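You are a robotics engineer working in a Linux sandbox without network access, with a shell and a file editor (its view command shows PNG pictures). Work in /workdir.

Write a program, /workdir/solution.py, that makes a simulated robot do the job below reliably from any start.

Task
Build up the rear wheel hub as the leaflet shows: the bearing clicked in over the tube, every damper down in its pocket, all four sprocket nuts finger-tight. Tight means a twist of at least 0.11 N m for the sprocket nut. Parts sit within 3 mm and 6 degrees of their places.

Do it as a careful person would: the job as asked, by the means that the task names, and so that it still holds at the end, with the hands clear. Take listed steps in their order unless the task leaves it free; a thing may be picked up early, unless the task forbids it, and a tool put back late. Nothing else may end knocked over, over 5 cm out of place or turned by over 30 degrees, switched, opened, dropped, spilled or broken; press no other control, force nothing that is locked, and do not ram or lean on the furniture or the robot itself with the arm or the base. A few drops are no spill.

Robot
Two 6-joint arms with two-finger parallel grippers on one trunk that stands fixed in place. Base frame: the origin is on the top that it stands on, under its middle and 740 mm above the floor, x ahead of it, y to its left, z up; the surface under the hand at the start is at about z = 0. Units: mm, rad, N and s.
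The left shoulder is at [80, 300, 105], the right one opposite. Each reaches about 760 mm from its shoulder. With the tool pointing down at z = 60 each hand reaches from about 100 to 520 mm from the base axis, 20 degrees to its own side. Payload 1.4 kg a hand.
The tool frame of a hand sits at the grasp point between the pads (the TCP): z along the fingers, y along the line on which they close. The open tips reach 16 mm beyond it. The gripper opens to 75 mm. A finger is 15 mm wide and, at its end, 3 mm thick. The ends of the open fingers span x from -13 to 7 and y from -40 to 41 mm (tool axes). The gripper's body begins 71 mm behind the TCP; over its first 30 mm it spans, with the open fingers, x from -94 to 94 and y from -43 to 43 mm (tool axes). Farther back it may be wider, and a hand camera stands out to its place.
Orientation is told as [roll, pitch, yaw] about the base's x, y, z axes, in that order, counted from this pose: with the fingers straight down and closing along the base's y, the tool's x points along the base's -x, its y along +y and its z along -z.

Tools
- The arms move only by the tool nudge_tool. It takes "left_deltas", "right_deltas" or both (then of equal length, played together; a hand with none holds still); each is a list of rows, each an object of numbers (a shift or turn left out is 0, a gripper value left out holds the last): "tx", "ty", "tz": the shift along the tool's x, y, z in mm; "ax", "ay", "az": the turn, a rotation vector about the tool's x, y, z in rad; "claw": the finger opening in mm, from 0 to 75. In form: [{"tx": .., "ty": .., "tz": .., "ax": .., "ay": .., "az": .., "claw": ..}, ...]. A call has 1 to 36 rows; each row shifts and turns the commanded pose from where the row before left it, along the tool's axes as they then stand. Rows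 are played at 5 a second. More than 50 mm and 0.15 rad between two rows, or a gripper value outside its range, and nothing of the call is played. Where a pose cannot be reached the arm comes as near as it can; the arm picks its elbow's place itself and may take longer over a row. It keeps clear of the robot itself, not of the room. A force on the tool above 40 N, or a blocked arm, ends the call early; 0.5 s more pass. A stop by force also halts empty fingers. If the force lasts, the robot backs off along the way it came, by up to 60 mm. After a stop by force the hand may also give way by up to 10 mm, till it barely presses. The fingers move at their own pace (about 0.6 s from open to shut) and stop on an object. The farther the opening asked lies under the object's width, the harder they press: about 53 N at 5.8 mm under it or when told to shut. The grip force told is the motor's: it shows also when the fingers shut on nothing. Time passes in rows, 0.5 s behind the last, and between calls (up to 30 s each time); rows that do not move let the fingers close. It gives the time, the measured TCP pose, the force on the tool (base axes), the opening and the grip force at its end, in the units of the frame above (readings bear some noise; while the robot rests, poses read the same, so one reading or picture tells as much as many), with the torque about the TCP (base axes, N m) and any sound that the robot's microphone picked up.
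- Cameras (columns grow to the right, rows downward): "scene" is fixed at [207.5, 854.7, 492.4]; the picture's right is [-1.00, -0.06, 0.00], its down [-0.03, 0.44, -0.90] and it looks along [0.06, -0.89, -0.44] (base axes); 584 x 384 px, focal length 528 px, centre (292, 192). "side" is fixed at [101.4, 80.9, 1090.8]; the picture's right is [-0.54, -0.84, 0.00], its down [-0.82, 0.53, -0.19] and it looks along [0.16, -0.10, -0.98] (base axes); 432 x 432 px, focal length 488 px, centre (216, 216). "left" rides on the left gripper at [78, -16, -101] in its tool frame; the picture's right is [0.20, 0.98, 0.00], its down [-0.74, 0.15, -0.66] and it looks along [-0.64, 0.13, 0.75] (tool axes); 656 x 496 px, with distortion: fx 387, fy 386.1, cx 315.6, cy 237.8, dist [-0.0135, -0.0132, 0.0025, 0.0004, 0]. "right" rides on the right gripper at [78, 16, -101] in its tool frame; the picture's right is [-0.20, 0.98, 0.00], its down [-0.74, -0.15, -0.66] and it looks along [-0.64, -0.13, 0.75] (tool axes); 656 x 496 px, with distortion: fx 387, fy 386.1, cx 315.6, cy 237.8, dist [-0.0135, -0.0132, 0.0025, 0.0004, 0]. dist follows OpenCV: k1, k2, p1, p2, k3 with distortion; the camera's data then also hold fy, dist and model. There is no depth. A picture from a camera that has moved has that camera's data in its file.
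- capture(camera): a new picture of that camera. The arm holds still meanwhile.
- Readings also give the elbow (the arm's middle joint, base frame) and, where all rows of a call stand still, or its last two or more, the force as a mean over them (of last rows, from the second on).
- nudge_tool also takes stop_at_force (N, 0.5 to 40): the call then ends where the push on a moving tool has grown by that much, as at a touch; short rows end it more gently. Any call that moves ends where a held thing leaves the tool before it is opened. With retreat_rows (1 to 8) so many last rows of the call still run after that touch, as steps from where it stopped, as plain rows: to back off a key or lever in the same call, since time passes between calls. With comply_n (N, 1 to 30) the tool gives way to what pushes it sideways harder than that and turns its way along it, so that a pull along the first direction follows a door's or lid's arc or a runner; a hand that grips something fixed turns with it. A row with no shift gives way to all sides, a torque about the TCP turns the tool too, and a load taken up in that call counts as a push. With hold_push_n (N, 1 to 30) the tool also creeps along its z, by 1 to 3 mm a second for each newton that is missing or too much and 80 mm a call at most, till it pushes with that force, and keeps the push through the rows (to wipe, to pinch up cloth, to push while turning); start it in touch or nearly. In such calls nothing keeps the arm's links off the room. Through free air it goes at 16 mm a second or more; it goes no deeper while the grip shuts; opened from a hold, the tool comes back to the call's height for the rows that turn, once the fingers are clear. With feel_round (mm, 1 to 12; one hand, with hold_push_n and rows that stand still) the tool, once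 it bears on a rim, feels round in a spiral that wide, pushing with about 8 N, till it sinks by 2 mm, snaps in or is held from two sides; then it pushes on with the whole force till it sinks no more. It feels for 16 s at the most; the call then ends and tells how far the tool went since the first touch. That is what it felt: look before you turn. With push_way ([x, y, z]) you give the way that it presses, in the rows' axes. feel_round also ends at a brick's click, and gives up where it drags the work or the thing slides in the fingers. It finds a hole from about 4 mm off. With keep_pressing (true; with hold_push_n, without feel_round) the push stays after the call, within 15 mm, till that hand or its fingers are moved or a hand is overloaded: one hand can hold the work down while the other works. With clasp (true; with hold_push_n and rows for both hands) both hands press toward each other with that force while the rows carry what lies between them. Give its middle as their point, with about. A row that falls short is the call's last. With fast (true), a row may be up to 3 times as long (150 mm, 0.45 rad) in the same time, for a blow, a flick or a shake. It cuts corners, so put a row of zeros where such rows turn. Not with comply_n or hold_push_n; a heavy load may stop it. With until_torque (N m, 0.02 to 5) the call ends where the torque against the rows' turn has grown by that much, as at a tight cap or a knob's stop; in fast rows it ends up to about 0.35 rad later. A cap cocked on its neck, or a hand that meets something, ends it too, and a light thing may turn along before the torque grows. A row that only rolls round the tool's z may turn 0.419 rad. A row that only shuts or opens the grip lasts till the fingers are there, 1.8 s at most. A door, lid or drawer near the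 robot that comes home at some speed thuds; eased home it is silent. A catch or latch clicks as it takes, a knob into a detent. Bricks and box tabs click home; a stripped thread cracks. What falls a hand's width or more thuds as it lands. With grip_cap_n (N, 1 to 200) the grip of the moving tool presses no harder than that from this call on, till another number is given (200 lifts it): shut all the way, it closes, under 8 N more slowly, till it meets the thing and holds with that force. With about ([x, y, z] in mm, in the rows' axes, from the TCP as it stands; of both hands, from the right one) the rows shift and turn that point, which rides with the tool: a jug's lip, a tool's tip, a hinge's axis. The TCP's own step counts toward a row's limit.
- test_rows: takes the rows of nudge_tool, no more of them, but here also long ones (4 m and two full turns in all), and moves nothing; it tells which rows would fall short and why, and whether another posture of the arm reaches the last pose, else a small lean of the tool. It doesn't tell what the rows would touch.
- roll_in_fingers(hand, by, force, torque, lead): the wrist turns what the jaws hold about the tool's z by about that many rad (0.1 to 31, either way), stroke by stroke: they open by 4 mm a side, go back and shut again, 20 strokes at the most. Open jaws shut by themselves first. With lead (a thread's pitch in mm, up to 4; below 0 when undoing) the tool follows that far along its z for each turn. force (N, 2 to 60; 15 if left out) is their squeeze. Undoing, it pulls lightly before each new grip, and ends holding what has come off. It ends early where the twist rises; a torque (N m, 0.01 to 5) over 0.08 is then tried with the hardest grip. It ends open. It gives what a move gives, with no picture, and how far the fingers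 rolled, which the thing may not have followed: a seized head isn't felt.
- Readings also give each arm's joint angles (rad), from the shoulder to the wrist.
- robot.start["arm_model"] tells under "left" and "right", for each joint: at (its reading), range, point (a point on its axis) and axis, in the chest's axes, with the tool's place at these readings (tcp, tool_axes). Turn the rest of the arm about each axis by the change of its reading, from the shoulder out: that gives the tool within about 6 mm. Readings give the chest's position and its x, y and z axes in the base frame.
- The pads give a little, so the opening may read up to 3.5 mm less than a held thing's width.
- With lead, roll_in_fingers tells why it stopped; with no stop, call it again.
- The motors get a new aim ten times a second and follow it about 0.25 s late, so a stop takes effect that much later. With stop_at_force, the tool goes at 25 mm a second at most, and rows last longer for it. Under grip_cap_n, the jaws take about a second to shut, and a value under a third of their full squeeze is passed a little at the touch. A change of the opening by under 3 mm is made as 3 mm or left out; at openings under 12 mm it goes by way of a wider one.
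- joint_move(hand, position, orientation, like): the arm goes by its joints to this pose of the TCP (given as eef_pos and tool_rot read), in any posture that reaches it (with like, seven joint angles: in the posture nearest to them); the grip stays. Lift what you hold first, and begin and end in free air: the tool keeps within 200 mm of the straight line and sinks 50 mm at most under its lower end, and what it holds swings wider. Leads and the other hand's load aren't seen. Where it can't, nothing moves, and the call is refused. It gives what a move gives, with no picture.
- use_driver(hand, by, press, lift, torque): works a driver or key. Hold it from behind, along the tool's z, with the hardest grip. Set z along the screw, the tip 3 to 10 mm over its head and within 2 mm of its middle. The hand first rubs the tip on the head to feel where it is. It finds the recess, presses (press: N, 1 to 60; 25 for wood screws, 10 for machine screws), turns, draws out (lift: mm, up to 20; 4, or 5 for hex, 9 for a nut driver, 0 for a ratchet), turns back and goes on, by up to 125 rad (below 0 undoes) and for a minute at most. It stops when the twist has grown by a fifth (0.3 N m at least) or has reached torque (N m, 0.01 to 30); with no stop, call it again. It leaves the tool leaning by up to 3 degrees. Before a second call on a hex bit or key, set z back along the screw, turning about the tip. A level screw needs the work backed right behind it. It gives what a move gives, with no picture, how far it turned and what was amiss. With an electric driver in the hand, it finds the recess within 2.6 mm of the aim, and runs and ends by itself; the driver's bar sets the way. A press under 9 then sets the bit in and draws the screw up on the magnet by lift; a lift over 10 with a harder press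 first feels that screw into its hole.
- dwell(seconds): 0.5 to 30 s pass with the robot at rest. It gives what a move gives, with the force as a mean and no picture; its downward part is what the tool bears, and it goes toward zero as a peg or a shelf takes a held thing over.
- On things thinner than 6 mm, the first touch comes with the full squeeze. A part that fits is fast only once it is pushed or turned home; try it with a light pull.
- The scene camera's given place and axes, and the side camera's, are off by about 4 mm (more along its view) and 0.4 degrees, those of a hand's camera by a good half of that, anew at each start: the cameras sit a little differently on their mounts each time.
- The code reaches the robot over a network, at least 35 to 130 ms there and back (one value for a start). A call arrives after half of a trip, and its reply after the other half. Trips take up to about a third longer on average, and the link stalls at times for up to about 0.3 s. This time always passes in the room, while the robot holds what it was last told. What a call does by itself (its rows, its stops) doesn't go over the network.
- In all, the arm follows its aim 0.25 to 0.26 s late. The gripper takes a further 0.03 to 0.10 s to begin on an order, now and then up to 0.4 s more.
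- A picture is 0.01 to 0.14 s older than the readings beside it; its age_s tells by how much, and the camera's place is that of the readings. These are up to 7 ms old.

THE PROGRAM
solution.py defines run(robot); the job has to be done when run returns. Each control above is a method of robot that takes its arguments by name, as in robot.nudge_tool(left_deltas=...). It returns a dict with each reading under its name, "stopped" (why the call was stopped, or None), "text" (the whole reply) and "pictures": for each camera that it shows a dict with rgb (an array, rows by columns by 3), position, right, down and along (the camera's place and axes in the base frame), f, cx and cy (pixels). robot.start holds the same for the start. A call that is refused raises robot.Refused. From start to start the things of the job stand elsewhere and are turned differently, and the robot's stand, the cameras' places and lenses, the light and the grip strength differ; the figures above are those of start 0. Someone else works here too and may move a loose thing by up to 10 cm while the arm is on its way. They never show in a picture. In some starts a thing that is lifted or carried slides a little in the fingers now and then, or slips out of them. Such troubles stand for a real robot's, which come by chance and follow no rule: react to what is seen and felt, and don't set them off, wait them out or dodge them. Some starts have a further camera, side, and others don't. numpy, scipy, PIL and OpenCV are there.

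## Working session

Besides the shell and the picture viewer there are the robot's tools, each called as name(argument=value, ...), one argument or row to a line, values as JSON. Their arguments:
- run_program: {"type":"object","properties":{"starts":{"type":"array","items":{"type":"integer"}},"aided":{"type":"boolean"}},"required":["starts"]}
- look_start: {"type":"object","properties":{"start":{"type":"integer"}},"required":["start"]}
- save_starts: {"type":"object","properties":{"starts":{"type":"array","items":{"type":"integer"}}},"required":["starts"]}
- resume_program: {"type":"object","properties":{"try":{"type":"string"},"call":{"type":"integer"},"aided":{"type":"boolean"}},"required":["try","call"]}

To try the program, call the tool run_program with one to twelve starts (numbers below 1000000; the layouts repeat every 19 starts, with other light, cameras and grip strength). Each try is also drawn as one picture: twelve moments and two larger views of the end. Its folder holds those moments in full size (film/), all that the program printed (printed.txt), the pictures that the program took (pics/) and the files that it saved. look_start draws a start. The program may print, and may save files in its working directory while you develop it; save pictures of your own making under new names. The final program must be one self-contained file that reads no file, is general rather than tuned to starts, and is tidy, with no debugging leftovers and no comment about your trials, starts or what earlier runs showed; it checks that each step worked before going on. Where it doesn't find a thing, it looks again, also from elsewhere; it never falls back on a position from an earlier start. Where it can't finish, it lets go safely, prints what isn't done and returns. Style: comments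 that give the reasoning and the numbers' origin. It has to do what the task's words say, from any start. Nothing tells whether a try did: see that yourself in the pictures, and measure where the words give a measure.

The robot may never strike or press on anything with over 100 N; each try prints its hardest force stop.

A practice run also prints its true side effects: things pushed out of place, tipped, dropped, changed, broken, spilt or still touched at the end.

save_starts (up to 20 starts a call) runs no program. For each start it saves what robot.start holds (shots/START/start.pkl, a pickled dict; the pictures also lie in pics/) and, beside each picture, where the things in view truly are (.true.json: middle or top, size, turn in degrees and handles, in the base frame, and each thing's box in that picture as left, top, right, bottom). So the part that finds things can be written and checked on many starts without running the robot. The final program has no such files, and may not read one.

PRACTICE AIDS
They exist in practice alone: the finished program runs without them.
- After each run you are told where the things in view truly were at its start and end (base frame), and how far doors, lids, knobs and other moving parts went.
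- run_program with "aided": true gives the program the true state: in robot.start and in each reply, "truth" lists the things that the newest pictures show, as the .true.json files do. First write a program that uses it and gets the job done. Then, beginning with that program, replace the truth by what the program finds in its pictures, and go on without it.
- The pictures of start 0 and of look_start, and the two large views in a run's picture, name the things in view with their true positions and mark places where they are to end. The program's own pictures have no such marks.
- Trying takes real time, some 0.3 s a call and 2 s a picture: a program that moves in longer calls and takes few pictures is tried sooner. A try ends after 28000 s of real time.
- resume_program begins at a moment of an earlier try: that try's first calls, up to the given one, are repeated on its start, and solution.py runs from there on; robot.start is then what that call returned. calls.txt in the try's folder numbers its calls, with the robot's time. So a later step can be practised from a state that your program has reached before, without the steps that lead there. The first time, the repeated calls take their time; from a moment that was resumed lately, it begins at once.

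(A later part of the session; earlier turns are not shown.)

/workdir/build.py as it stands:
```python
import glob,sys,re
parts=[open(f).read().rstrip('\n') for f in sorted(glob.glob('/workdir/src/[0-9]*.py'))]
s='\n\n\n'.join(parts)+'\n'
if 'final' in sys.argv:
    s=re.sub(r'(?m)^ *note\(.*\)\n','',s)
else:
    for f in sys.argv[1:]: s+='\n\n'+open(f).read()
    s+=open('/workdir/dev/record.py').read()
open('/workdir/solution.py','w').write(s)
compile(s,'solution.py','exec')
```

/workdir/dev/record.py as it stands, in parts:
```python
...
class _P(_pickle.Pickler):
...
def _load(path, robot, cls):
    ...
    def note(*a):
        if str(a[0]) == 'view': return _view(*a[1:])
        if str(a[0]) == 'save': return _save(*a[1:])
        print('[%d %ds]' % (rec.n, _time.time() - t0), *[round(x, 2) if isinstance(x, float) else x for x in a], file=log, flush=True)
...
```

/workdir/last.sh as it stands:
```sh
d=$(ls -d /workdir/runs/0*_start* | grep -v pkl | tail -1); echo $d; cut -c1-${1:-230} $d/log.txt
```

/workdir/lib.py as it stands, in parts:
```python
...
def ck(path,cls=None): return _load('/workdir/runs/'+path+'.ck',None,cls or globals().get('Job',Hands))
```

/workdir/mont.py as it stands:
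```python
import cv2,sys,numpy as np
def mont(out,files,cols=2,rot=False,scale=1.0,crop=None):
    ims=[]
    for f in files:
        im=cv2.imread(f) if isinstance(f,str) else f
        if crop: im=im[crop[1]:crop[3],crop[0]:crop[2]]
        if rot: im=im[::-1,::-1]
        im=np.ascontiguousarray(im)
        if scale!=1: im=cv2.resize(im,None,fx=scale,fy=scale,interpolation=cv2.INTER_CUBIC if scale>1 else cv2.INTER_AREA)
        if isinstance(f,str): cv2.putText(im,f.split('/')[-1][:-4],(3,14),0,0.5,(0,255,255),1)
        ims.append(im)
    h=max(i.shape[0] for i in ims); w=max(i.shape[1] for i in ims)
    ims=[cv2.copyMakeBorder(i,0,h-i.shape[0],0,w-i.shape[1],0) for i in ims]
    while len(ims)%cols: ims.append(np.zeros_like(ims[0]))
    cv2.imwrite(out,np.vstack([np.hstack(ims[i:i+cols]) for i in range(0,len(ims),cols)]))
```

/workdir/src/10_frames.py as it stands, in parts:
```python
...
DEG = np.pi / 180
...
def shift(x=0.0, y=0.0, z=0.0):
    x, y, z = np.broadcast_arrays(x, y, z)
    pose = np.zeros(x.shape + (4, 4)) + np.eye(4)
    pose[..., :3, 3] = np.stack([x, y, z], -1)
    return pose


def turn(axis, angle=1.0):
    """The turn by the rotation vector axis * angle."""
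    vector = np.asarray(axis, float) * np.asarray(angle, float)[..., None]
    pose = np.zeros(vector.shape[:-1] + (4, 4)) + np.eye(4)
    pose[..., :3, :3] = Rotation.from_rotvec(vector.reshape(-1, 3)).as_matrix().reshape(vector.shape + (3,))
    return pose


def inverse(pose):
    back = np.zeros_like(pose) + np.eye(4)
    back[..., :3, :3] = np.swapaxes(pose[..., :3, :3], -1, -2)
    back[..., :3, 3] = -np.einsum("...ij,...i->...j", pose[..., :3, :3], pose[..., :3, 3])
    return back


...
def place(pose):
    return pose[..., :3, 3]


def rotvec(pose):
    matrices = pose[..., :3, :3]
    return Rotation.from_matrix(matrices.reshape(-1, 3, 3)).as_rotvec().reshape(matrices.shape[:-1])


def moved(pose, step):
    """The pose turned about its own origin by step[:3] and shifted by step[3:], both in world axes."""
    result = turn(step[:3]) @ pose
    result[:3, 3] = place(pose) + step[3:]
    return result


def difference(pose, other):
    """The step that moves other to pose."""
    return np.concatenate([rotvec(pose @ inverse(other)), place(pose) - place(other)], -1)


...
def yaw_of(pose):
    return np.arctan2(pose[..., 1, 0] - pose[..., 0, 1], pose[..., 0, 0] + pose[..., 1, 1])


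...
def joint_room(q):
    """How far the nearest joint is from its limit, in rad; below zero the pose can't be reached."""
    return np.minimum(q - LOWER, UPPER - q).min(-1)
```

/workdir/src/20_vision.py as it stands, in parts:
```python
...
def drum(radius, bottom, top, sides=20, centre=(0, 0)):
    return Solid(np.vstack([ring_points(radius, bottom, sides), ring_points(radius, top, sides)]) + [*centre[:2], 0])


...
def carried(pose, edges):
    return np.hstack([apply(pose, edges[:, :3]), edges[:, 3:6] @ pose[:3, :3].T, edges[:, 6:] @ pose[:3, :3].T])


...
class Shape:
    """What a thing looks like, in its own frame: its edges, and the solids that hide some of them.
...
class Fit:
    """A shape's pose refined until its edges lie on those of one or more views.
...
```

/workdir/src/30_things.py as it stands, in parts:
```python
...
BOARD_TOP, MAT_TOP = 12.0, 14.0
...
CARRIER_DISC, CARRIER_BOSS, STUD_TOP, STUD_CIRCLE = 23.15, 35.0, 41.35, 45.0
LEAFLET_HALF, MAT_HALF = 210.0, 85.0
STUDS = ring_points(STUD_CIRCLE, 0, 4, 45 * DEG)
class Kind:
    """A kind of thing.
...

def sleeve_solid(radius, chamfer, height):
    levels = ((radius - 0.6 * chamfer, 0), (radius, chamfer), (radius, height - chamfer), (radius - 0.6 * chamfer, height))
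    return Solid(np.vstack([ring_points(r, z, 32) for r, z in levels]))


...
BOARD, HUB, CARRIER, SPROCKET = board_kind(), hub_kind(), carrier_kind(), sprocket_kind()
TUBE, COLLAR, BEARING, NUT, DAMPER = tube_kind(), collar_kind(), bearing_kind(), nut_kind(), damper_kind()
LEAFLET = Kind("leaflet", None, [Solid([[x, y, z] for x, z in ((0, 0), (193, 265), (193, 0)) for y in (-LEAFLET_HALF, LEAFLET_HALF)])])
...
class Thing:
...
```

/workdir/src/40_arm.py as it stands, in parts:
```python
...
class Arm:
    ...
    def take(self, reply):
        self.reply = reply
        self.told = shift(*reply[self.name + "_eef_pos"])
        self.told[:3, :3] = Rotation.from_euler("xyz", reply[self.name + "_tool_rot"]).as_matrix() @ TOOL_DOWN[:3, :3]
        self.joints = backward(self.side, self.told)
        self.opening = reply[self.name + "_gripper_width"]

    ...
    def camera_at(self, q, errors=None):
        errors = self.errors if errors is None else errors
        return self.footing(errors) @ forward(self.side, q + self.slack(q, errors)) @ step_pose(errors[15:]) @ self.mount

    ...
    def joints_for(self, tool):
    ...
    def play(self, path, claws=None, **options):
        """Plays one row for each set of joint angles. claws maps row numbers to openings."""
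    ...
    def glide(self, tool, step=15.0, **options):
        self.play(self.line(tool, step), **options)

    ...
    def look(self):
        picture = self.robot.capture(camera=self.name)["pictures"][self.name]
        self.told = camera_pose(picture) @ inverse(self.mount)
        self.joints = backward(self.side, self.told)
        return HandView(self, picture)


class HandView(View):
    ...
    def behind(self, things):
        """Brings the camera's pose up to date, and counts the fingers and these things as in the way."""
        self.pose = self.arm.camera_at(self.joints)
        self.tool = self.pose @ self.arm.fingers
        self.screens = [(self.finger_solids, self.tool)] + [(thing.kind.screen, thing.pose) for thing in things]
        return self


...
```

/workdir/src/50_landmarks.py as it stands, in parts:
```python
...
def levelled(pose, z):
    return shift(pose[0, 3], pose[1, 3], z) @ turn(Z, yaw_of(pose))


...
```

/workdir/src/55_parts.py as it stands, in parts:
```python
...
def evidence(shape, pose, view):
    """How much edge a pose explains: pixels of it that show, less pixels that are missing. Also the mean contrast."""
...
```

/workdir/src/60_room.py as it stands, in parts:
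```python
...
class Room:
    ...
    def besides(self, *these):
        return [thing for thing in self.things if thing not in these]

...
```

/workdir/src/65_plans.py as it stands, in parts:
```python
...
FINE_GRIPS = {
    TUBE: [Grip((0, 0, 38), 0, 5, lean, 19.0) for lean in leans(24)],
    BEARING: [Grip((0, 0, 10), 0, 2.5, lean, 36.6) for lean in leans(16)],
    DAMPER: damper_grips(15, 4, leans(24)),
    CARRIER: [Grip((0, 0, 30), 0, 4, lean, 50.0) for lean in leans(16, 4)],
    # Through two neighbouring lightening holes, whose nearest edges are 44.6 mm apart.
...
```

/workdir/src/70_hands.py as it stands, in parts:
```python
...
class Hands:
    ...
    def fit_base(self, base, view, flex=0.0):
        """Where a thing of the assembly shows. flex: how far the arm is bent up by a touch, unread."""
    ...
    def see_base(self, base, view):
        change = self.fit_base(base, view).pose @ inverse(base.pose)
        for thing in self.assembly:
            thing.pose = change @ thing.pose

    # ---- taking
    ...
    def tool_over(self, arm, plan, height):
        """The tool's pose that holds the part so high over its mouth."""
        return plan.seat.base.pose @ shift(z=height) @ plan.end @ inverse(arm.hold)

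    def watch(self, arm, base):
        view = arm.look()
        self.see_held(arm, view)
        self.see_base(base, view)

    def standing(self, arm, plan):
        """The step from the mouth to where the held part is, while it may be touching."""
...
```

```bash
cd /workdir && ./last.sh 400 | grep -v "^right\|^chest\|elbow\|  base"
```

```text
/workdir/runs/024_start2
[348 0s] [-0.86  0.12  1.71  1.32 -0.05 -1.45]
[348 0s] spin -0.8 0.18 [-0.81  0.24  1.56  1.35 -0.05 -0.7 ]
[350 10s]   held nut 0.69 34 [36.34  0.63] [-0.19 -0.68 -0.21 -0.04  0.03 -0.17]
[350 10s]    stands [-0.29 -0.5  45.69 -0.46  0.19 -1.25] lag [-1.33 -0.21  2.91] [3.4, -3.3, 4.0]
[350 10s]       torque [0.01, 0.04, -0.06] 13.7
[350 10s] spin -0.8 0.16 [-0.71  0.29  1.49  1.37 -0.06  0.  ]
[352 19s]   held nut 0.69 35 [44.83  0.68] [ 0.05  0.55 -0.89  0.21  0.07 -0.09]
[352 19s]    stands [ 1.04 -0.46 91.93 -1.19  0.19 -1.18] lag [-1.85 -0.6   2.73] [-3.4, 3.6, 0.3]
[352 19s]       torque [0.0, -0.01, -0.01] 13.7
[352 19s] spin 0.8 0.16 [-0.81  0.24  1.56  1.35 -0.05 -0.7 ]
[354 28s]   held nut 0.67 33 [34.39  0.61] [-0.01 -0.14  0.22  0.07 -0.08 -0.09]
[354 28s]    stands [ 0.73 -0.83 47.13  0.69  1.64 -1.09] lag [-0.79 -0.07  3.11] [2.4, -2.2, 5.0]
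[354 28s]       torque [0.0, -0.09, 0.04] 13.7
[354 28s] spin 0.8 0.19 [-0.86  0.12  1.71  1.32 -0.05 -1.45]
[356 39s]   held nut 0.62 31 [37.64  0.63] [-0.21 -0.22  0.11  0.    0.04 -0.08]
[356 39s]    stands [-0.19 -1.43  1.2   3.12  1.21 -1.13] lag [ 1.15 -0.12  3.35] [2.8, -3.5, 6.6]
[356 39s]       torque [0.01, -0.01, 0.03] 13.7
[356 39s] spin 0.8 -0.23 [-0.82 -0.01  1.85  1.3  -0.05 -2.29]
[357 45s]     > nudge_tool left hand out of reach, approached as far as the arm can: row 5 (row 5: joint 6 at its end (1 is at the shoulder); short by 2.0 mm and 0.07 rad)
[357 45s] Traceback (most recent call last):
  File "solution.py", line 1682, in run
    try: _run(rec)
         ~~~~^^^^^
  File "solution.py", line 1612, in run
    for k in range(4): spin(0.8, 0.2)
                       ~~~~^^^^^^^^^^
  File "solution.py", line 1608, in spin
    arm.play(path)
    ~~~~~~~~^^^^^^
  File "solution.py", line 689, in play
    raise Blocked(self.reply["stopped"] or "the %s hand can't get there" % self.name)
<run_path>.Blocked: the left hand can't get there

[357 45s] end
```

```bash
cd /workdir && cat > dev/e5.py <<'EOF'
def run(robot):
    H = _load('/workdir/runs/022_start2/nut_over.ck', robot, Hands)
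    plan = H.plan; arm = plan.arm; part = arm.held; seat = plan.seat
    def spin(angle, down=0):
        axis = place(arm.wanted @ arm.hold)
        n = int(abs(angle) / 0.135) + 1; f = np.arange(1, n + 1) / n
        path = arm.joints_for(shift(z=-down * f) @ shift(*axis) @ turn(Z, -angle * f) @ shift(*-axis) @ arm.wanted)
        note('spin', angle, joint_room(path).min(), path[-1])
        arm.play(path)
    spin(-3.14159)
    plan.end = plan.end @ turn(Z, 3.14159)
    H.watch(arm, seat.base)
    aim = shift(*difference(arm.wanted, arm.tool)[3:5]) @ H.tool_over(arm, plan, 0)
    for attempt in range(6):
        heights = np.r_[[4.0] if attempt else [], 2.5, 2.5, np.linspace(0.5, -5, 4)]
        arm.play(arm.joints_for(shift(z=heights) @ aim))
        step = H.standing(arm, plan)
        ray = place(part.pose) - place(arm.camera_at(arm.joints))
        off = step[3:] - ray * step[5] / ray[2]
        note('   by ray', off, 'tool z', place(arm.tool)[2])
        H.plan = plan; note('save', H, 'nut_on%d' % attempt)
        if step[5] < -2.5: break
        arm.glide(shift(z=2.5) @ aim, 5.0)
        aim = shift(*-0.8 * off[:2]) @ aim
EOF
python3 build.py dev/e5.py
```

```text
(no output)
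```

resume_program(
  try="022_start2",
  call=346,
)

```text
start 2: the program ran to its end; ended at 402 s after 20 calls; force stops 0; side effects: rh nut is still touched; picture: runs/025_start2/film.png
truly, at the start (base frame, mm): long distance tube middle [158.0, 65.0, 22.0], turned -9.0 degrees; black rubber damper middle [431.0, -15.0, 22.0], turned 162.0 degrees; black rubber damper middle [448.0, -117.0, 22.0], turned -152.0 degrees; black rubber damper middle [445.0, -228.0, 22.0], turned 149.0 degrees; black rubber damper middle [307.0, -295.0, 22.0], turned -122.0 degrees; sprocket carrier middle [280.0, 220.0, 33.0], turned -90.0 degrees; gold sprocket middle [392.0, 332.0, 29.0], turned -90.0 degrees; short black axle collar middle [223.0, -241.0, 24.0], turned -22.0 degrees; orange wheel bearing middle [127.0, -122.0, 6.0], turned -49.0 degrees; sprocket nut middle [323.0, -109.0, 19.0], turned 165.0 degrees; sprocket nut middle [422.0, 146.0, 19.0], turned 130.0 degrees; sprocket nut middle [119.0, -3.0, 7.0], turned -15.0 degrees; sprocket nut middle [299.0, -231.0, 19.0], turned 25.0 degrees; rear wheel hub middle [315.0, 60.0, 49.0], turned -90.0 degrees; hub parts board middle [350.0, 60.0, 13.0], turned -90.0 degrees; hub leaflet middle [628.0, 82.0, 133.0], turned -90.0 degrees
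truly, at the end (base frame, mm): sprocket carrier middle [316.0, 62.0, 89.0], turned 180.0 degrees; gold sprocket middle [316.0, 62.0, 94.0], turned 179.0 degrees; short black axle collar middle [223.0, -241.0, 24.0], turned -22.0 degrees; sprocket nut middle [323.0, -109.0, 19.0], turned 165.0 degrees; sprocket nut middle [422.0, 146.0, 19.0], turned 130.0 degrees; sprocket nut middle [284.0, 95.0, 121.0], turned 104.0 degrees; sprocket nut middle [299.0, -231.0, 19.0], turned 25.0 degrees; rear wheel hub middle [315.0, 60.0, 49.0], turned -90.0 degrees; hub parts board middle [350.0, 60.0, 13.0], turned -90.0 degrees; hub leaflet middle [628.0, 82.0, 133.0], turned -90.0 degrees
```

```bash
cd /workdir && ./last.sh 400 | grep -v "^right\|^chest\|elbow\|checkp"
```

```text
/workdir/runs/025_start2
[346 0s] spin -3.14 0.14 [-0.57  0.14  1.65  1.35 -0.07  1.4 ]
[348 10s]   held nut 0.46 24 [16.56  0.51] [-1.12 -0.45 -2.34 -1.59 -1.97  0.21]
[348 10s]   base sprocket 0.58 82 [-0.05  0.03 -0.04 -0.25  0.81  0.77]
[350 15s]   held nut 0.61 30 [29.95  0.59] [ 1.12 -0.41  0.57  1.39  1.73 -0.31]
[350 15s]   base sprocket 0.59 81 [-0.07  0.45 -0.1  -0.3  -0.32  0.18]
[350 15s]    stands [-0.42 -1.38  0.03 -1.09  0.99 -1.63] lag [-0.67 -0.08  2.62] [2.8, -1.7, 5.2]
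[350 15s]    by ray [-1.7   0.14  0.  ] tool z 128.57
[353 26s]   held nut 0.59 30 [22.57  0.54] [-0.07  0.36  1.02  0.04  0.27  0.02]
[353 26s]   base sprocket 0.58 79 [-0.07  0.38 -0.2  -0.09 -0.93  0.24]
[353 26s]    stands [-0.6  -0.96 -1.34 -0.51  0.65 -1.72] lag [-0.97 -1.04  2.58] [1.3, -1.4, 1.5]
[353 26s]    by ray [-1.16 -0.25  0.  ] tool z 128.54
[356 36s]   held nut 0.61 30 [29.62  0.59] [-0.3  -0.07 -0.62  0.   -0.12 -0.  ]
[356 36s]   base sprocket 0.57 78 [-0.11  0.34 -0.05 -0.01 -0.32  0.49]
[356 36s]    stands [-0.23 -0.7  -0.87 -0.4   1.34 -1.57] lag [-1.86  0.07  2.93] [1.8, -1.2, 2.7]
[356 36s]    by ray [-0.99  0.53  0.  ] tool z 128.89
[359 48s]   held nut 0.58 29 [24.43  0.55] [ 0.24  0.66  0.35  0.23  0.2  -0.09]
[359 48s]   base sprocket 0.56 79 [-0.13  0.44 -0.15  0.03 -0.41  0.45]
[359 48s]    stands [-0.91 -0.51 -1.12  0.29  1.32 -1.96] lag [-1.54  0.47  2.46] [1.4, -2.4, 1.6]
[359 48s]    by ray [-0.44  0.31  0.  ] tool z 128.42
[362 60s]   held nut 0.57 29 [20.14  0.52] [ 0.22  0.09  0.07  0.03 -0.01 -0.04]
[362 60s]   base sprocket 0.56 79 [-0.17  0.42 -0.21 -0.16 -1.18  0.41]
[362 60s]    stands [-1.11 -0.63 -1.22  0.94  0.87 -1.55] lag [-1.41 -0.42  2.75] [1.4, -1.0, 2.4]
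[362 60s]    by ray [0.36 0.07 0.  ] tool z 128.7
[365 69s]   held nut 0.57 29 [25.8   0.56] [ 0.11  0.19  0.48  0.1   0.02 -0.05]
[365 69s]   base sprocket 0.57 80 [-0.13  0.37 -0.3  -0.42 -1.5   0.52]
[365 69s]    stands [-1.32 -0.44 -1.64  0.43  1.09 -1.81] lag [-1.74 -0.4   2.54] [1.1, -0.5, 0.5]
[365 69s]    by ray [-0.25  0.15  0.  ] tool z 128.49
[366 72s] end
```

```bash
cd /workdir && cat > dev/e5.py <<'EOF'
def run(robot):
    H = _load('/workdir/runs/025_start2/nut_on5.ck', robot, Hands)
    plan = H.plan; arm = plan.arm; part = arm.held; seat = plan.seat
    def spin(angle, down=0):
        axis = place(arm.wanted @ arm.hold)
        n = int(abs(angle) / 0.135) + 1; f = np.arange(1, n + 1) / n
        path = arm.joints_for(shift(z=-down * f) @ shift(*axis) @ turn(Z, -angle * f) @ shift(*-axis) @ arm.wanted)
        note('spin', angle, joint_room(path).min(), path[-1])
        arm.play(path)
        step = H.standing(arm, plan)
        ray = place(part.pose) - place(arm.camera_at(arm.joints))
        off = step[3:] - ray * step[5] / ray[2]
        note('   by ray', off, 'tool z', place(arm.tool)[2], 'torque', arm.reply[arm.name + '_ft_torque'], arm.opening)
    for k in range(6): spin(0.53, 1.0 if k < 2 else 0.1)
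    H.plan = plan; note('save', H, 'nut_turned')
    arm.glide(shift(z=12) @ arm.wanted, 2.0)
    H.standing(arm, plan)
EOF
python3 build.py dev/e5.py
```

```text
(no output)
```

resume_program(
  try="025_start2",
  call=365,
)

```text
start 2: the program ran to its end; ended at 413 s after 14 calls; force stops 0; side effects: rh nut is still touched; picture: runs/026_start2/film.png
truly, at the start (base frame, mm): long distance tube middle [158.0, 65.0, 22.0], turned -9.0 degrees; black rubber damper middle [431.0, -15.0, 22.0], turned 162.0 degrees; black rubber damper middle [448.0, -117.0, 22.0], turned -152.0 degrees; black rubber damper middle [445.0, -228.0, 22.0], turned 149.0 degrees; black rubber damper middle [307.0, -295.0, 22.0], turned -122.0 degrees; sprocket carrier middle [280.0, 220.0, 33.0], turned -90.0 degrees; gold sprocket middle [392.0, 332.0, 29.0], turned -90.0 degrees; short black axle collar middle [223.0, -241.0, 24.0], turned -22.0 degrees; orange wheel bearing middle [127.0, -122.0, 6.0], turned -49.0 degrees; sprocket nut middle [323.0, -109.0, 19.0], turned 165.0 degrees; sprocket nut middle [422.0, 146.0, 19.0], turned 130.0 degrees; sprocket nut middle [119.0, -3.0, 7.0], turned -15.0 degrees; sprocket nut middle [299.0, -231.0, 19.0], turned 25.0 degrees; rear wheel hub middle [315.0, 60.0, 49.0], turned -90.0 degrees; hub parts board middle [350.0, 60.0, 13.0], turned -90.0 degrees; hub leaflet middle [628.0, 82.0, 133.0], turned -90.0 degrees
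truly, at the end (base frame, mm): black rubber damper middle [314.0, 99.0, 72.0], turned 90.0 degrees; sprocket carrier middle [314.0, 62.0, 96.0], turned 180.0 degrees; gold sprocket middle [314.0, 62.0, 102.0], turned 180.0 degrees; short black axle collar middle [223.0, -241.0, 24.0], turned -22.0 degrees; sprocket nut middle [323.0, -109.0, 19.0], turned 165.0 degrees; sprocket nut middle [422.0, 146.0, 19.0], turned 130.0 degrees; sprocket nut middle [283.0, 93.0, 120.0], turned -78.0 degrees; sprocket nut middle [299.0, -231.0, 19.0], turned 25.0 degrees; rear wheel hub middle [315.0, 60.0, 49.0], turned -90.0 degrees; hub parts board middle [350.0, 60.0, 13.0], turned -90.0 degrees; hub leaflet middle [628.0, 82.0, 133.0], turned -90.0 degrees
```

```bash
cd /workdir && ./last.sh 400 | grep -v "^right\|^chest\|elbow\|checkp"
```

```text
/workdir/runs/026_start2
[365 0s] spin 0.53 0.2 [-0.58  0.22  1.59  1.33 -0.09  0.84]
[367 7s]   held nut 0.64 31 [32.26  0.61] [-0.12  0.21 -0.03  0.05 -0.14 -0.02]
[367 7s]   base sprocket 0.65 79 [-0.09  0.55 -0.36 -0.73 -1.35  0.08]
[367 7s]    stands [ -2.13  -0.38 -31.43   0.8    0.32  -2.03] lag [-1.67 -0.63  2.99] [-4.2, 2.8, -1.1]
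[367 7s]    by ray [-0.38 -0.18  0.  ] tool z 127.94 torque [0.01, -0.02, 0.05] 13.7
[367 7s] spin 0.53 0.18 [-0.64  0.28  1.51  1.36 -0.09  0.37]
[369 16s]   held nut 0.8 41 [66.6  0.8] [ 0.06 -0.67 -0.74 -0.06  0.11 -0.17]
[369 16s]   base sprocket 0.7 61 [-0.01  0.42 -0.66 -0.66 -0.67  0.41]
[369 16s]    stands [ -2.38  -0.49 -60.27   0.58  -0.48  -4.28] lag [-1.71 -0.63  1.86] [-2.5, 1.7, -1.2]
[369 16s]    by ray [-2.12 -0.13  0.  ] tool z 125.81 torque [0.01, 0.02, 0.03] 13.7
[369 16s] spin 0.53 0.16 [-0.71  0.31  1.48  1.38 -0.08 -0.09]
[371 24s]   held nut 0.76 38 [56.9   0.75] [ 0.04  0.57 -0.98  0.27  0.06 -0.12]
[371 24s]   base sprocket 0.79 48 [-0.23  0.43 -0.42 -0.21 -0.31  0.36]
[371 24s]    stands [ -2.05   0.19 -89.85   0.34  -0.35  -3.35] lag [-1.57 -0.48  2.6 ] [-0.9, 0.4, -0.8]
[371 25s]    by ray [-1.39  0.97  0.  ] tool z 126.46 torque [0.01, -0.04, 0.06] 13.7
[371 25s] spin 0.53 0.16 [-0.78  0.28  1.52  1.37 -0.07 -0.55]
[373 33s]   held nut 0.7 34 [50.73  0.72] [-0.18  0.57  1.28  0.21 -0.22 -0.09]
[373 33s]   base sprocket 0.75 62 [-0.25  0.51 -0.27  0.49 -0.83  0.55]
[373 33s]    stands [  -1.66    0.9  -121.33   -0.04   -0.24   -4.51] lag [-1.05 -1.08  1.67] [3.2, -4.1, 1.4]
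[373 33s]    by ray [-1.17  2.48  0.  ] tool z 125.42 torque [0.05, -0.01, 0.05] 13.7
[373 33s] spin 0.53 0.16 [-0.83  0.22  1.6   1.35 -0.05 -1.02]
[375 41s]   held nut 0.71 35 [45.61  0.69] [-0.08 -1.06  0.17 -0.06 -0.   -0.15]
[375 41s]   base sprocket 0.7 63 [ 0.04  0.13 -0.5  -0.23 -2.    0.47]
[375 41s]    stands [  -1.58    0.43 -151.38    0.03   -0.01   -3.98] lag [-1.6  -1.92  2.03] [3.9, -3.2, 0.5]
[375 41s]    by ray [0.37 2.58 0.  ] tool z 125.69 torque [-0.07, -0.1, 0.07] 13.7
[375 41s] spin 0.53 0.19 [-0.86  0.12  1.71  1.33 -0.04 -1.52]
[377 49s]   held nut 0.66 33 [43.74  0.67] [ 0.04  1.05  0.1   0.15  0.07 -0.01]
[377 49s]   base sprocket 0.65 84 [-0.45 -0.05 -0.37 -0.75 -1.62  0.94]
[377 49s]    stands [ -0.24  -0.72 176.14   0.52  -0.13  -4.45] lag [-1.89 -1.55  1.74] [3.3, -2.7, 1.4]
[377 49s]    by ray [2.3  2.21 0.  ] tool z 125.29 torque [-0.11, -0.13, 0.08] 13.7
[379 66s]   held nut 0.67 33 [42.66  0.67] [-0.07  0.13 -0.5   0.27  0.   -0.14]
[379 66s]   base sprocket 0.36 49 [-0.02  0.02  0.45 -2.81 -2.82  0.78]
[379 66s]    stands [  0.64  -1.8  175.47   1.55   1.54   4.48] lag [-3.35 -1.94 -1.35] [-2.3, 2.9, -10.0]
[379 66s] end
```

```bash
cd /workdir
cat > dev/e5.py <<'EOF'
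def run(robot):
    H = _load('/workdir/runs/026_start2/nut_turned.ck', robot, Hands)
    plan = H.plan; arm = plan.arm; part = arm.held; seat = plan.seat
    def where():
        v = arm.look(); v.behind([])
        base = H.fit_base(seat.base, v).pose; mouth = base @ plan.end
        v.behind([])
        fits = [Fit(NUT.shape, mouth @ shift(z=-z) @ turn(Z, yaw * DEG), [v], [0.01, 0.01, 0.2, 0.3, 0.3, 1.5], (3, 2, 2)) for z in range(0, 13, 2) for yaw in (0, 15, 30, 45)]
        f = max(fits, key=lambda f: evidence(NUT.shape, f.pose, v)[0])
        note('view', v, Thing(NUT, f.pose))
        note('NUT', f.share, difference(f.pose, mouth) * [57, 57, 57, 1, 1, 1], 'tool', place(inverse(mouth) @ arm.tool), 'hub', place(base), yaw_of(base) / DEG, arm.joints[5], arm.opening)
    arm.glide(shift(z=3) @ arm.wanted)
    for k in range(4):
        r = robot.roll_in_fingers(hand=arm.name, by=15.0, lead=1.25, force=15, torque=0.15)
        arm.take(r); note(r['time_s'], r['left_contact_force'])
        where()
EOF
python3 build.py dev/e5.py
```

```text
(no output)
```

resume_program(
  try="026_start2",
  call=377,
)

```text
start 2: the program ran to its end; ended at 475 s after 9 calls; force stops 0; side effects: rh nut is still touched; picture: runs/027_start2/film.png
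truly, at the start (base frame, mm): long distance tube middle [158.0, 65.0, 22.0], turned -9.0 degrees; black rubber damper middle [431.0, -15.0, 22.0], turned 162.0 degrees; black rubber damper middle [448.0, -117.0, 22.0], turned -152.0 degrees; black rubber damper middle [445.0, -228.0, 22.0], turned 149.0 degrees; black rubber damper middle [307.0, -295.0, 22.0], turned -122.0 degrees; sprocket carrier middle [280.0, 220.0, 33.0], turned -90.0 degrees; gold sprocket middle [392.0, 332.0, 29.0], turned -90.0 degrees; short black axle collar middle [223.0, -241.0, 24.0], turned -22.0 degrees; orange wheel bearing middle [127.0, -122.0, 6.0], turned -49.0 degrees; sprocket nut middle [323.0, -109.0, 19.0], turned 165.0 degrees; sprocket nut middle [422.0, 146.0, 19.0], turned 130.0 degrees; sprocket nut middle [119.0, -3.0, 7.0], turned -15.0 degrees; sprocket nut middle [299.0, -231.0, 19.0], turned 25.0 degrees; rear wheel hub middle [315.0, 60.0, 49.0], turned -90.0 degrees; hub parts board middle [350.0, 60.0, 13.0], turned -90.0 degrees; hub leaflet middle [628.0, 82.0, 133.0], turned -90.0 degrees
truly, at the end (base frame, mm): sprocket carrier middle [317.0, 60.0, 89.0], turned -180.0 degrees; gold sprocket middle [316.0, 60.0, 94.0], turned -180.0 degrees; short black axle collar middle [223.0, -241.0, 24.0], turned -22.0 degrees; sprocket nut middle [323.0, -109.0, 19.0], turned 165.0 degrees; sprocket nut middle [422.0, 146.0, 19.0], turned 130.0 degrees; sprocket nut middle [285.0, 91.0, 111.0], turned -60.0 degrees; sprocket nut middle [299.0, -231.0, 19.0], turned 25.0 degrees; rear wheel hub middle [315.0, 60.0, 49.0], turned -90.0 degrees; hub parts board middle [350.0, 60.0, 13.0], turned -90.0 degrees; hub leaflet middle [628.0, 82.0, 133.0], turned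 -90.0 degrees
```

```bash
cd /workdir && ./last.sh 400 | grep -v "^right\|^chest\|elbow\|checkp"; ls runs/027*
```

```text
/workdir/runs/027_start2
[379 68s]     > roll_in_fingers fingers rolled: 0.052 / strokes: 3 / stopped: the arm has no room for the strokes
[379 68s] 434.7 [2.3, 0.0, 2.1]
[380 71s]   base sprocket 0.52 64 [-0.03 -0.02 -0.12 -1.54 -2.64  0.96]
[380 71s] NUT 0.77 [ 0.15  0.08 -2.81  0.16 -0.36 -5.43] tool [-2.84  1.09 15.66] hub [315.29  64.01  92.11] 89.4 -2.05 12.6
[381 141s]     > roll_in_fingers fingers rolled: 0.017 / strokes: 1 / stopped: the grip shut on nothing
[381 141s] 469.8 [-1.2, 2.2, -0.8]
[382 143s]   base sprocket 0.59 70 [-0.09 -0.02  0.73 -0.2  -3.2   1.03]
[382 143s] NUT 0.75 [ 0.11  0.2  13.55  0.35 -0.39 -5.16] tool [-13.23   5.97  11.78] hub [316.63  63.44  92.18] 90.25 -2.05 0.0
[383 151s]     > roll_in_fingers fingers rolled: 0.0 / strokes: 0 / stopped: the jaws are shut, and hold nothing
[383 151s] 472.1 [-0.5, 0.6, -0.3]
[384 153s]   base sprocket 0.59 69 [-0.08 -0.01  0.71 -0.16 -3.2   1.07]
[384 153s] NUT 0.76 [ 0.2   0.11 13.54  0.32 -0.39 -5.22] tool [-13.35   5.92  11.73] hub [316.67  63.44  92.22] 90.23 -2.05 0.0
[385 161s]     > roll_in_fingers fingers rolled: 0.0 / strokes: 0 / stopped: the jaws are shut, and hold nothing
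[385 161s] 474.5 [-1.1, 1.1, -1.1]
[386 163s]   base sprocket 0.59 70 [-0.06 -0.    0.75 -0.06 -3.2   1.09]
[386 163s] NUT 0.77 [ 0.12  0.15 13.11  0.28 -0.33 -5.28] tool [-13.31   5.93  11.79] hub [316.77  63.45  92.24] 90.27 -2.05 0.0
[386 163s] end
calls.pkl
calls.txt
film
film.png
log.txt
o0380.jpg
o0382.jpg
o0384.jpg
o0386.jpg
pics
printed.txt
solution.py
```

```bash
cd /workdir
cat > dev/e5.py <<'EOF'
def run(robot):
    H = _load('/workdir/runs/026_start2/nut_turned.ck', robot, Hands)
    plan = H.plan; arm = plan.arm; part = arm.held; seat = plan.seat
    grip = FINE_GRIPS[NUT][0]
    def where():
        v = arm.look(); v.behind([])
        H.see_base(seat.base, v); mouth = seat.base.pose @ plan.end
        v.behind([])
        fits = [Fit(NUT.shape, mouth @ shift(z=-z) @ turn(Z, yaw * DEG), [v], [0.01, 0.01, 0.2, 0.2, 0.2, 1.5], (3, 2, 2)) for z in range(0, 13, 2) for yaw in (0, 15, 30, 45)]
        f = max(fits, key=lambda f: evidence(NUT.shape, f.pose, v)[0])
        note('view', v, Thing(NUT, f.pose))
        note('NUT', f.share, difference(f.pose, mouth) * [57, 57, 57, 1, 1, 1], 'tool', place(inverse(mouth) @ arm.tool), 'lag', difference(arm.tool, arm.wanted) * [57, 57, 57, 1, 1, 1], 'hub', place(seat.base.pose), yaw_of(seat.base.pose) / DEG, arm.joints[5], arm.opening)
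        note('    ', arm.reply['time_s'], arm.reply['left_contact_force'], arm.reply['left_ft_torque'], arm.reply['left_gripper_force'])
        return -difference(f.pose, mouth)[5]
    depth = where(); arm.held = None
    def tools(angles, depths):
        mouth = levelled(seat.base.pose @ plan.end, (seat.base.pose @ plan.end)[2, 3])
        return arm.joints_for(mouth @ shift(z=-np.asarray(depths)) @ turn(Z, -np.asarray(angles)) @ grip.tool)
    for k in range(8):
        a = np.linspace(0, np.pi, 9)
        back = tools(a[::-1], depth + 0 * a); fore = tools(a, depth + 0.3 + a * 1.25 / 2 / np.pi)
        path = np.vstack([arm.goal, back, back[-1:], back[-1:], fore[1:], fore[-1:]])
        arm.play(path, {0: 21, 11: 10.5}, fast=True)
        depth += 0.625
        if k % 2: depth = where(); note('save', H, 'strokes%d' % k)
EOF
python3 build.py dev/e5.py
```

```text
(no output)
```

resume_program(
  try="026_start2",
  call=377,
)

```text
start 2: the program ran to its end; ended at 454 s after 13 calls; force stops 0; side effects: rh nut is still touched; picture: runs/028_start2/film.png
truly, at the start (base frame, mm): long distance tube middle [158.0, 65.0, 22.0], turned -9.0 degrees; black rubber damper middle [431.0, -15.0, 22.0], turned 162.0 degrees; black rubber damper middle [448.0, -117.0, 22.0], turned -152.0 degrees; black rubber damper middle [445.0, -228.0, 22.0], turned 149.0 degrees; black rubber damper middle [307.0, -295.0, 22.0], turned -122.0 degrees; sprocket carrier middle [280.0, 220.0, 33.0], turned -90.0 degrees; gold sprocket middle [392.0, 332.0, 29.0], turned -90.0 degrees; short black axle collar middle [223.0, -241.0, 24.0], turned -22.0 degrees; orange wheel bearing middle [127.0, -122.0, 6.0], turned -49.0 degrees; sprocket nut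 middle [323.0, -109.0, 19.0], turned 165.0 degrees; sprocket nut middle [422.0, 146.0, 19.0], turned 130.0 degrees; sprocket nut middle [119.0, -3.0, 7.0], turned -15.0 degrees; sprocket nut middle [299.0, -231.0, 19.0], turned 25.0 degrees; rear wheel hub middle [315.0, 60.0, 49.0], turned -90.0 degrees; hub parts board middle [350.0, 60.0, 13.0], turned -90.0 degrees; hub leaflet middle [628.0, 82.0, 133.0], turned -90.0 degrees
truly, at the end (base frame, mm): sprocket carrier middle [313.0, 61.0, 88.0], turned -179.0 degrees; gold sprocket middle [313.0, 62.0, 94.0], turned -179.0 degrees; short black axle collar middle [223.0, -241.0, 24.0], turned -22.0 degrees; sprocket nut middle [323.0, -109.0, 19.0], turned 165.0 degrees; sprocket nut middle [422.0, 146.0, 19.0], turned 130.0 degrees; sprocket nut middle [280.0, 92.0, 108.0], turned -169.0 degrees; sprocket nut middle [299.0, -231.0, 19.0], turned 25.0 degrees; rear wheel hub middle [315.0, 60.0, 49.0], turned -90.0 degrees; hub parts board middle [350.0, 60.0, 13.0], turned -90.0 degrees; hub leaflet middle [628.0, 82.0, 133.0], turned -90.0 degrees
```

```bash
cd /workdir && ./last.sh 400 | grep -v "^right\|^chest\|elbow\|checkp"; ls runs/028*
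```

```text
/workdir/runs/028_start2
[378 3s]   base sprocket 0.63 82 [-0.15  0.01 -0.41 -0.71 -1.5   0.86]
[378 3s] NUT 0.42 [ 0.3   0.26 51.25  0.15 -0.14 -5.62] tool [ 1.09 -1.06 14.94] lag [-0.91  0.3   0.27 -1.83 -1.61  1.52] hub [316.12  65.14  92.01] 89.1 -1.52 13.7
[378 3s]      410.0 [3.3, -2.7, 1.4] [-0.11, -0.13, 0.08] 59.4
[381 43s]   base sprocket 0.49 64 [-0.12  0.07  0.25 -1.78 -0.13 -0.09]
[381 43s] NUT 0.34 [ 0.09  0.13 40.31 -0.03 -0.01 -6.28] tool [ 8.51 -2.58 16.36] lag [ 0.22 -0.61  0.11  0.46  0.99  2.75] hub [314.35  65.02  91.06] 89.36 -1.64 14.1
[381 43s]      420.7 [-0.2, 0.4, 0.9] [0.02, -0.01, 0.07] 29.8
[384 98s]   base sprocket 0.29 34 [-0.05 -0.01 -0.38 -3.28 -0.32  0.11]
[384 98s] NUT 0.32 [ 0.05 -0.01 -0.01  0.02 -0.01 -0.13] tool [ 18.16 -10.72  14.82] lag [ 0.56 -1.43  0.1   2.96  1.89  2.96] hub [311.07  64.69  91.26] 88.97 -1.63 13.7
[384 98s]      431.9 [-0.6, 2.2, 0.3] [0.01, -0.05, -0.01] 28.2
[387 163s]   base sprocket 0.2 26 [-0.01  0.01  0.25  2.25 -1.6   0.06]
[387 163s] NUT 0.12 [ 0.01 -0.03  3.05 -0.02 -0.01 -9.74] tool [ 59.   -49.67  22.5 ] lag [ 0.64 -1.97 -0.06  4.24  1.37  3.92] hub [313.32  63.09  91.21] 89.22 -1.61 10.4
[387 163s]      443.1 [-0.7, 2.4, 2.6] [0.06, -0.1, 0.0] 0.6
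[390 216s]   base sprocket 0.16 16 [ 0.02 -0.01  0.48 -1.8   4.27 -0.94]
[390 216s] NUT 0.56 [ 0.01 -0.14  4.41 -0.01 -0.01  1.23] tool [ 2453.67 -2468.34    25.24] lag [ 1.88 -8.16  0.48 24.88  5.12 10.93] hub [311.52  67.37  90.21] 89.7 -1.53 11.1
[390 216s]      454.1 [4.7, 6.0, 16.2] [0.03, -0.38, 0.11] 0.7
[390 217s] end
calls.pkl
calls.txt
film
film.png
log.txt
o0378.jpg
o0381.jpg
o0384.jpg
o0387.jpg
o0390.jpg
pics
printed.txt
solution.py
strokes1.ck
strokes3.ck
strokes5.ck
strokes7.ck
```

```bash
cd /workdir && python3 - <<'EOF'
import re
p='src/70_hands.py'; s=open(p).read()
s=s.replace("""        change = self.fit_base(base, view).pose @ inverse(base.pose)
        for thing in self.assembly:
            thing.pose = change @ thing.pose
""","""        change = rigid(self.fit_base(base, view).pose @ inverse(base.pose))
        for thing in self.assembly:
            thing.pose = change @ thing.pose
""")
open(p,'w').write(s)
p='src/10_frames.py'; s=open(p).read()
s=s.replace('''def moved(pose, step):''','''def rigid(pose):
    """The pose rid of rounding errors, which would grow threefold with each use of inverse in a loop."""
    return shift(*place(pose)) @ turn(rotvec(pose))


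def moved(pose, step):''')
open(p,'w').write(s)
p='src/30_things.py'; s=open(p).read()
s=s.replace('''def sleeve_solid(''','''def wheel_kind(carrier, sprocket):
    """The carrier with the sprocket on it, which hides its rim."""
    raised = shift(z=CARRIER_DISC)
    holes = carried(raised, sprocket.shape.edges)
    holes = holes[np.abs(np.linalg.norm(holes[:, :2], axis=1) - STUD_CIRCLE) + np.abs(np.abs(holes[:, 0]) - np.abs(holes[:, 1])) > 12]
    edges = [holes, carrier.shape.edges[carrier.shape.edges[:, 2] > CARRIER_DISC]]
    return Kind("wheel", Shape(edges, carrier.shape.solids), carrier.bulk + [drum(74.5, CARRIER_DISC, SPROCKET_TOP, 32)], 4)


def sleeve_solid(''')
s=s.replace("LEAFLET_HALF, MAT_HALF =","SPROCKET_TOP = CARRIER_DISC + 6.0\nLEAFLET_HALF, MAT_HALF =")
s=s.replace("TUBE, COLLAR, BEARING, NUT, DAMPER = tube","WHEEL = wheel_kind(CARRIER, SPROCKET)\nTUBE, COLLAR, BEARING, NUT, DAMPER = tube")
open(p,'w').write(s)
EOF
cat > dev/e5.py <<'EOF'
def run(robot):
    H = _load('/workdir/runs/026_start2/nut_turned.ck', robot, Hands)
    for t in H.room.things: t.pose = rigid(t.pose)
    plan = H.plan; arm = plan.arm; part = arm.held; seat = plan.seat
    wheel = Thing(WHEEL, H.sprocket.pose @ shift(z=-CARRIER_DISC)); wheel.level = MAT_TOP + 54
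    H.assembly = [t for t in H.assembly if t not in (H.carrier, H.sprocket)] + [wheel]
    H.room.things = H.room.besides(H.carrier, H.sprocket) + [wheel]
    seat.base = wheel; plan.end = shift(z=CARRIER_DISC) @ plan.end; H.wheel = wheel
    H.room.things.remove(part)
    grip = FINE_GRIPS[NUT][0]
    def where():
        v = arm.look(); v.behind([])
        H.see_base(seat.base, v); mouth = seat.base.pose @ plan.end
        v.behind([])
        fits = [Fit(NUT.shape, mouth @ shift(z=-z) @ turn(Z, yaw * DEG), [v], [0.01, 0.01, 0.2, 0.2, 0.2, 1.5], (3, 2, 2)) for z in range(0, 13, 2) for yaw in (0, 15, 30, 45)]
        f = max(fits, key=lambda f: evidence(NUT.shape, f.pose, v)[0])
        note('view', v, Thing(NUT, f.pose))
        note('NUT', f.share, difference(f.pose, mouth) * [57, 57, 57, 1, 1, 1], 'tool', place(inverse(mouth) @ arm.tool), 'lag', difference(arm.tool, arm.wanted) * [57, 57, 57, 1, 1, 1], 'hub', place(seat.base.pose), yaw_of(seat.base.pose) / DEG, arm.joints[5], arm.opening)
        note('    ', arm.reply['time_s'], arm.reply['left_contact_force'], arm.reply['left_ft_torque'], arm.reply['left_gripper_force'])
        return -difference(f.pose, mouth)[5]
    where(); depth = where(); arm.held = None
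    def tools(angles, depths):
        mouth = levelled(seat.base.pose @ plan.end, (seat.base.pose @ plan.end)[2, 3])
        return arm.joints_for(mouth @ shift(z=-np.asarray(depths)) @ turn(Z, -np.asarray(angles)) @ grip.tool)
    for k in range(8):
        a = np.linspace(-27, 213, 11) * DEG
        back = tools(a[::-1], depth + 0 * a); fore = tools(a, depth + 0.3 + (a - a[0]) * 1.25 / 2 / np.pi)
        note(joint_room(fore).min(), fore[0, 5], fore[-1, 5])
        path = np.vstack([arm.goal, back[1:], back[-1:], back[-1:], fore[1:], fore[-1:]])
        arm.play(path, {0: 21, 12: 10.5}, fast=True)
        depth += 0.83
        if k % 2 or k > 5: depth = where(); note('save', H, 'strokes%d' % k)
        if depth > 11: break
EOF
python3 build.py dev/e5.py
```

```text
(no output)
```

resume_program(
  try="026_start2",
  call=377,
)

```text
start 2: the program ran to its end; ended at 417 s after 3 calls; force stops 0; side effects: rh nut is still touched; picture: runs/029_start2/film.png
truly, at the start (base frame, mm): long distance tube middle [158.0, 65.0, 22.0], turned -9.0 degrees; black rubber damper middle [431.0, -15.0, 22.0], turned 162.0 degrees; black rubber damper middle [448.0, -117.0, 22.0], turned -152.0 degrees; black rubber damper middle [445.0, -228.0, 22.0], turned 149.0 degrees; black rubber damper middle [307.0, -295.0, 22.0], turned -122.0 degrees; sprocket carrier middle [280.0, 220.0, 33.0], turned -90.0 degrees; gold sprocket middle [392.0, 332.0, 29.0], turned -90.0 degrees; short black axle collar middle [223.0, -241.0, 24.0], turned -22.0 degrees; orange wheel bearing middle [127.0, -122.0, 6.0], turned -49.0 degrees; sprocket nut middle [323.0, -109.0, 19.0], turned 165.0 degrees; sprocket nut middle [422.0, 146.0, 19.0], turned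 130.0 degrees; sprocket nut middle [119.0, -3.0, 7.0], turned -15.0 degrees; sprocket nut middle [299.0, -231.0, 19.0], turned 25.0 degrees; rear wheel hub middle [315.0, 60.0, 49.0], turned -90.0 degrees; hub parts board middle [350.0, 60.0, 13.0], turned -90.0 degrees; hub leaflet middle [628.0, 82.0, 133.0], turned -90.0 degrees
truly, at the end (base frame, mm): sprocket carrier middle [316.0, 62.0, 89.0], turned 179.0 degrees; gold sprocket middle [315.0, 62.0, 94.0], turned 179.0 degrees; short black axle collar middle [223.0, -241.0, 24.0], turned -22.0 degrees; sprocket nut middle [323.0, -109.0, 19.0], turned 165.0 degrees; sprocket nut middle [422.0, 146.0, 19.0], turned 130.0 degrees; sprocket nut middle [284.0, 94.0, 110.0], turned 52.0 degrees; sprocket nut middle [299.0, -231.0, 19.0], turned 25.0 degrees; rear wheel hub middle [315.0, 60.0, 49.0], turned -90.0 degrees; hub parts board middle [350.0, 60.0, 13.0], turned -90.0 degrees; hub leaflet middle [628.0, 82.0, 133.0], turned -90.0 degrees
d(self.reply["stopped"] or "the %s hand can't get there" % self.name)
<run_path>.Blocked: the left hand can't get there
```

```bash
cd /workdir && ./last.sh 400 | grep -v "^right\|^chest\|elbow\|checkp"; ls runs/029* | tr '\n' ' '
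```

```text
/workdir/runs/029_start2
[378 3s]   base wheel 0.7 135 [ 0.04  0.12 -0.47 -0.39 -1.12  1.58]
[378 4s] NUT 0.69 [ 0.11  0.07 -2.88  0.06 -0.04 -4.82] tool [-0.19 -0.27 13.95] lag [-0.91  0.3   0.27 -1.83 -1.61  1.42] hub [316.43  65.5   69.58] 89.05 -1.52 13.7
[378 4s]      410.0 [3.3, -2.7, 1.4] [-0.11, -0.13, 0.08] 59.4
[379 7s]   base wheel 0.7 135 [ 0.04  0.12  0.    0.01 -0.03  1.56]
[379 7s] NUT 0.64 [ 0.16 -0.03 55.46  0.04 -0.01 -4.85] tool [-0.18 -0.24 13.98] lag [-0.91  0.3   0.26 -1.83 -1.6   1.42] hub [316.44  65.47  69.56] 89.05 -1.52 13.7
[379 7s]      410.0 [3.3, -2.7, 1.4] [-0.11, -0.13, 0.08] 59.4
[379 7s] -0.18 2.02 -2.24
[380 25s]     > nudge_tool left hand out of reach, approached as far as the arm can: row 23 (row 23: joint 6 at its end (1 is at the shoulder); short by 1.0 mm and 0.175 rad)
[380 25s] Traceback (most recent call last):
  File "solution.py", line 1715, in run
    try: _run(rec)
         ~~~~^^^^^
  File "solution.py", line 1645, in run
    arm.play(path, {0: 21, 12: 10.5}, fast=True)
    ~~~~~~~~^^^^^^^^^^^^^^^^^^^^^^^^^^^^^^^^^^^^
  File "solution.py", line 705, in play
    raise Blocked(self.reply["stopped"] or "the %s hand can't get there" % self.name)
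<run_path>.Blocked: the left hand can't get there

[380 25s] end
calls.pkl calls.txt film film.png log.txt o0378.jpg o0379.jpg pics printed.txt solution.py 
```

```bash
cd /workdir && cat > t10.py <<'EOF'
from lib import *
H=ck('026_start2/nut_turned'); plan=H.plan; arm=plan.arm
mouth=rigid(plan.seat.base.pose@plan.end); mouth=levelled(mouth,mouth[2,3])
a=np.arange(-60,241,30)
print(np.c_[a,arm.joints_for(mouth@turn(Z,-a*DEG)@FINE_GRIPS[NUT][2].tool)])
print(arm.errors)
EOF
python3 t10.py
```

```text
[[-60.    -0.61  -0.02   1.83   1.33  -0.06   2.47]
 [-30.    -0.57   0.05   1.76   1.33  -0.06   1.91]
 [  0.    -0.57   0.14   1.66   1.34  -0.06   1.38]
 [ 30.    -0.6    0.21   1.57   1.36  -0.06   0.89]
 [ 60.    -0.65   0.26   1.51   1.37  -0.06   0.42]
 [ 90.    -0.72   0.28   1.49   1.37  -0.06  -0.04]
 [120.    -0.78   0.25   1.53   1.36  -0.06  -0.5 ]
 [150.    -0.83   0.19   1.6    1.35  -0.06  -0.97]
 [180.    -0.85   0.11   1.7    1.33  -0.06  -1.48]
 [210.    -0.84   0.02   1.79   1.33  -0.06  -2.02]
 [240.    -0.78  -0.04   1.85   1.33  -0.06  -2.6 ]]
[-0.01 -0.01 -0.    0.08 -2.37 -0.18 -0.01  0.    0.   -0.    0.06 -0.02  0.02  0.   -0.02  0.   -0.    0.    2.69 -0.94 -4.27]
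```

```bash
cd /workdir && sed -i 's/grip = FINE_GRIPS\[NUT\]\[0\]/grip = FINE_GRIPS[NUT][2]/; s/np.linspace(-27, 213, 11)/np.linspace(-33, 207, 11)/; s/    where(); depth = where()/    depth = where()/' dev/e5.py && python3 build.py dev/e5.py
```

```text
(no output)
```

resume_program(
  try="026_start2",
  call=377,
)

```text
start 2: the program ran to its end; ended at 459 s after 14 calls; force stops 0; side effects: rh nut is still touched; picture: runs/030_start2/film.png
truly, at the start (base frame, mm): long distance tube middle [158.0, 65.0, 22.0], turned -9.0 degrees; black rubber damper middle [431.0, -15.0, 22.0], turned 162.0 degrees; black rubber damper middle [448.0, -117.0, 22.0], turned -152.0 degrees; black rubber damper middle [445.0, -228.0, 22.0], turned 149.0 degrees; black rubber damper middle [307.0, -295.0, 22.0], turned -122.0 degrees; sprocket carrier middle [280.0, 220.0, 33.0], turned -90.0 degrees; gold sprocket middle [392.0, 332.0, 29.0], turned -90.0 degrees; short black axle collar middle [223.0, -241.0, 24.0], turned -22.0 degrees; orange wheel bearing middle [127.0, -122.0, 6.0], turned -49.0 degrees; sprocket nut middle [323.0, -109.0, 19.0], turned 165.0 degrees; sprocket nut middle [422.0, 146.0, 19.0], turned 130.0 degrees; sprocket nut middle [119.0, -3.0, 7.0], turned -15.0 degrees; sprocket nut middle [299.0, -231.0, 19.0], turned 25.0 degrees; rear wheel hub middle [315.0, 60.0, 49.0], turned -90.0 degrees; hub parts board middle [350.0, 60.0, 13.0], turned -90.0 degrees; hub leaflet middle [628.0, 82.0, 133.0], turned -90.0 degrees
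truly, at the end (base frame, mm): sprocket carrier middle [315.0, 62.0, 89.0], turned 180.0 degrees; gold sprocket middle [314.0, 63.0, 94.0], turned 180.0 degrees; short black axle collar middle [223.0, -241.0, 24.0], turned -22.0 degrees; sprocket nut middle [323.0, -109.0, 19.0], turned 165.0 degrees; sprocket nut middle [422.0, 146.0, 19.0], turned 130.0 degrees; sprocket nut middle [283.0, 94.0, 104.0], turned 168.0 degrees; sprocket nut middle [299.0, -231.0, 19.0], turned 25.0 degrees; rear wheel hub middle [315.0, 60.0, 49.0], turned -90.0 degrees; hub parts board middle [350.0, 60.0, 13.0], turned -90.0 degrees; hub leaflet middle [628.0, 82.0, 133.0], turned -90.0 degrees
```

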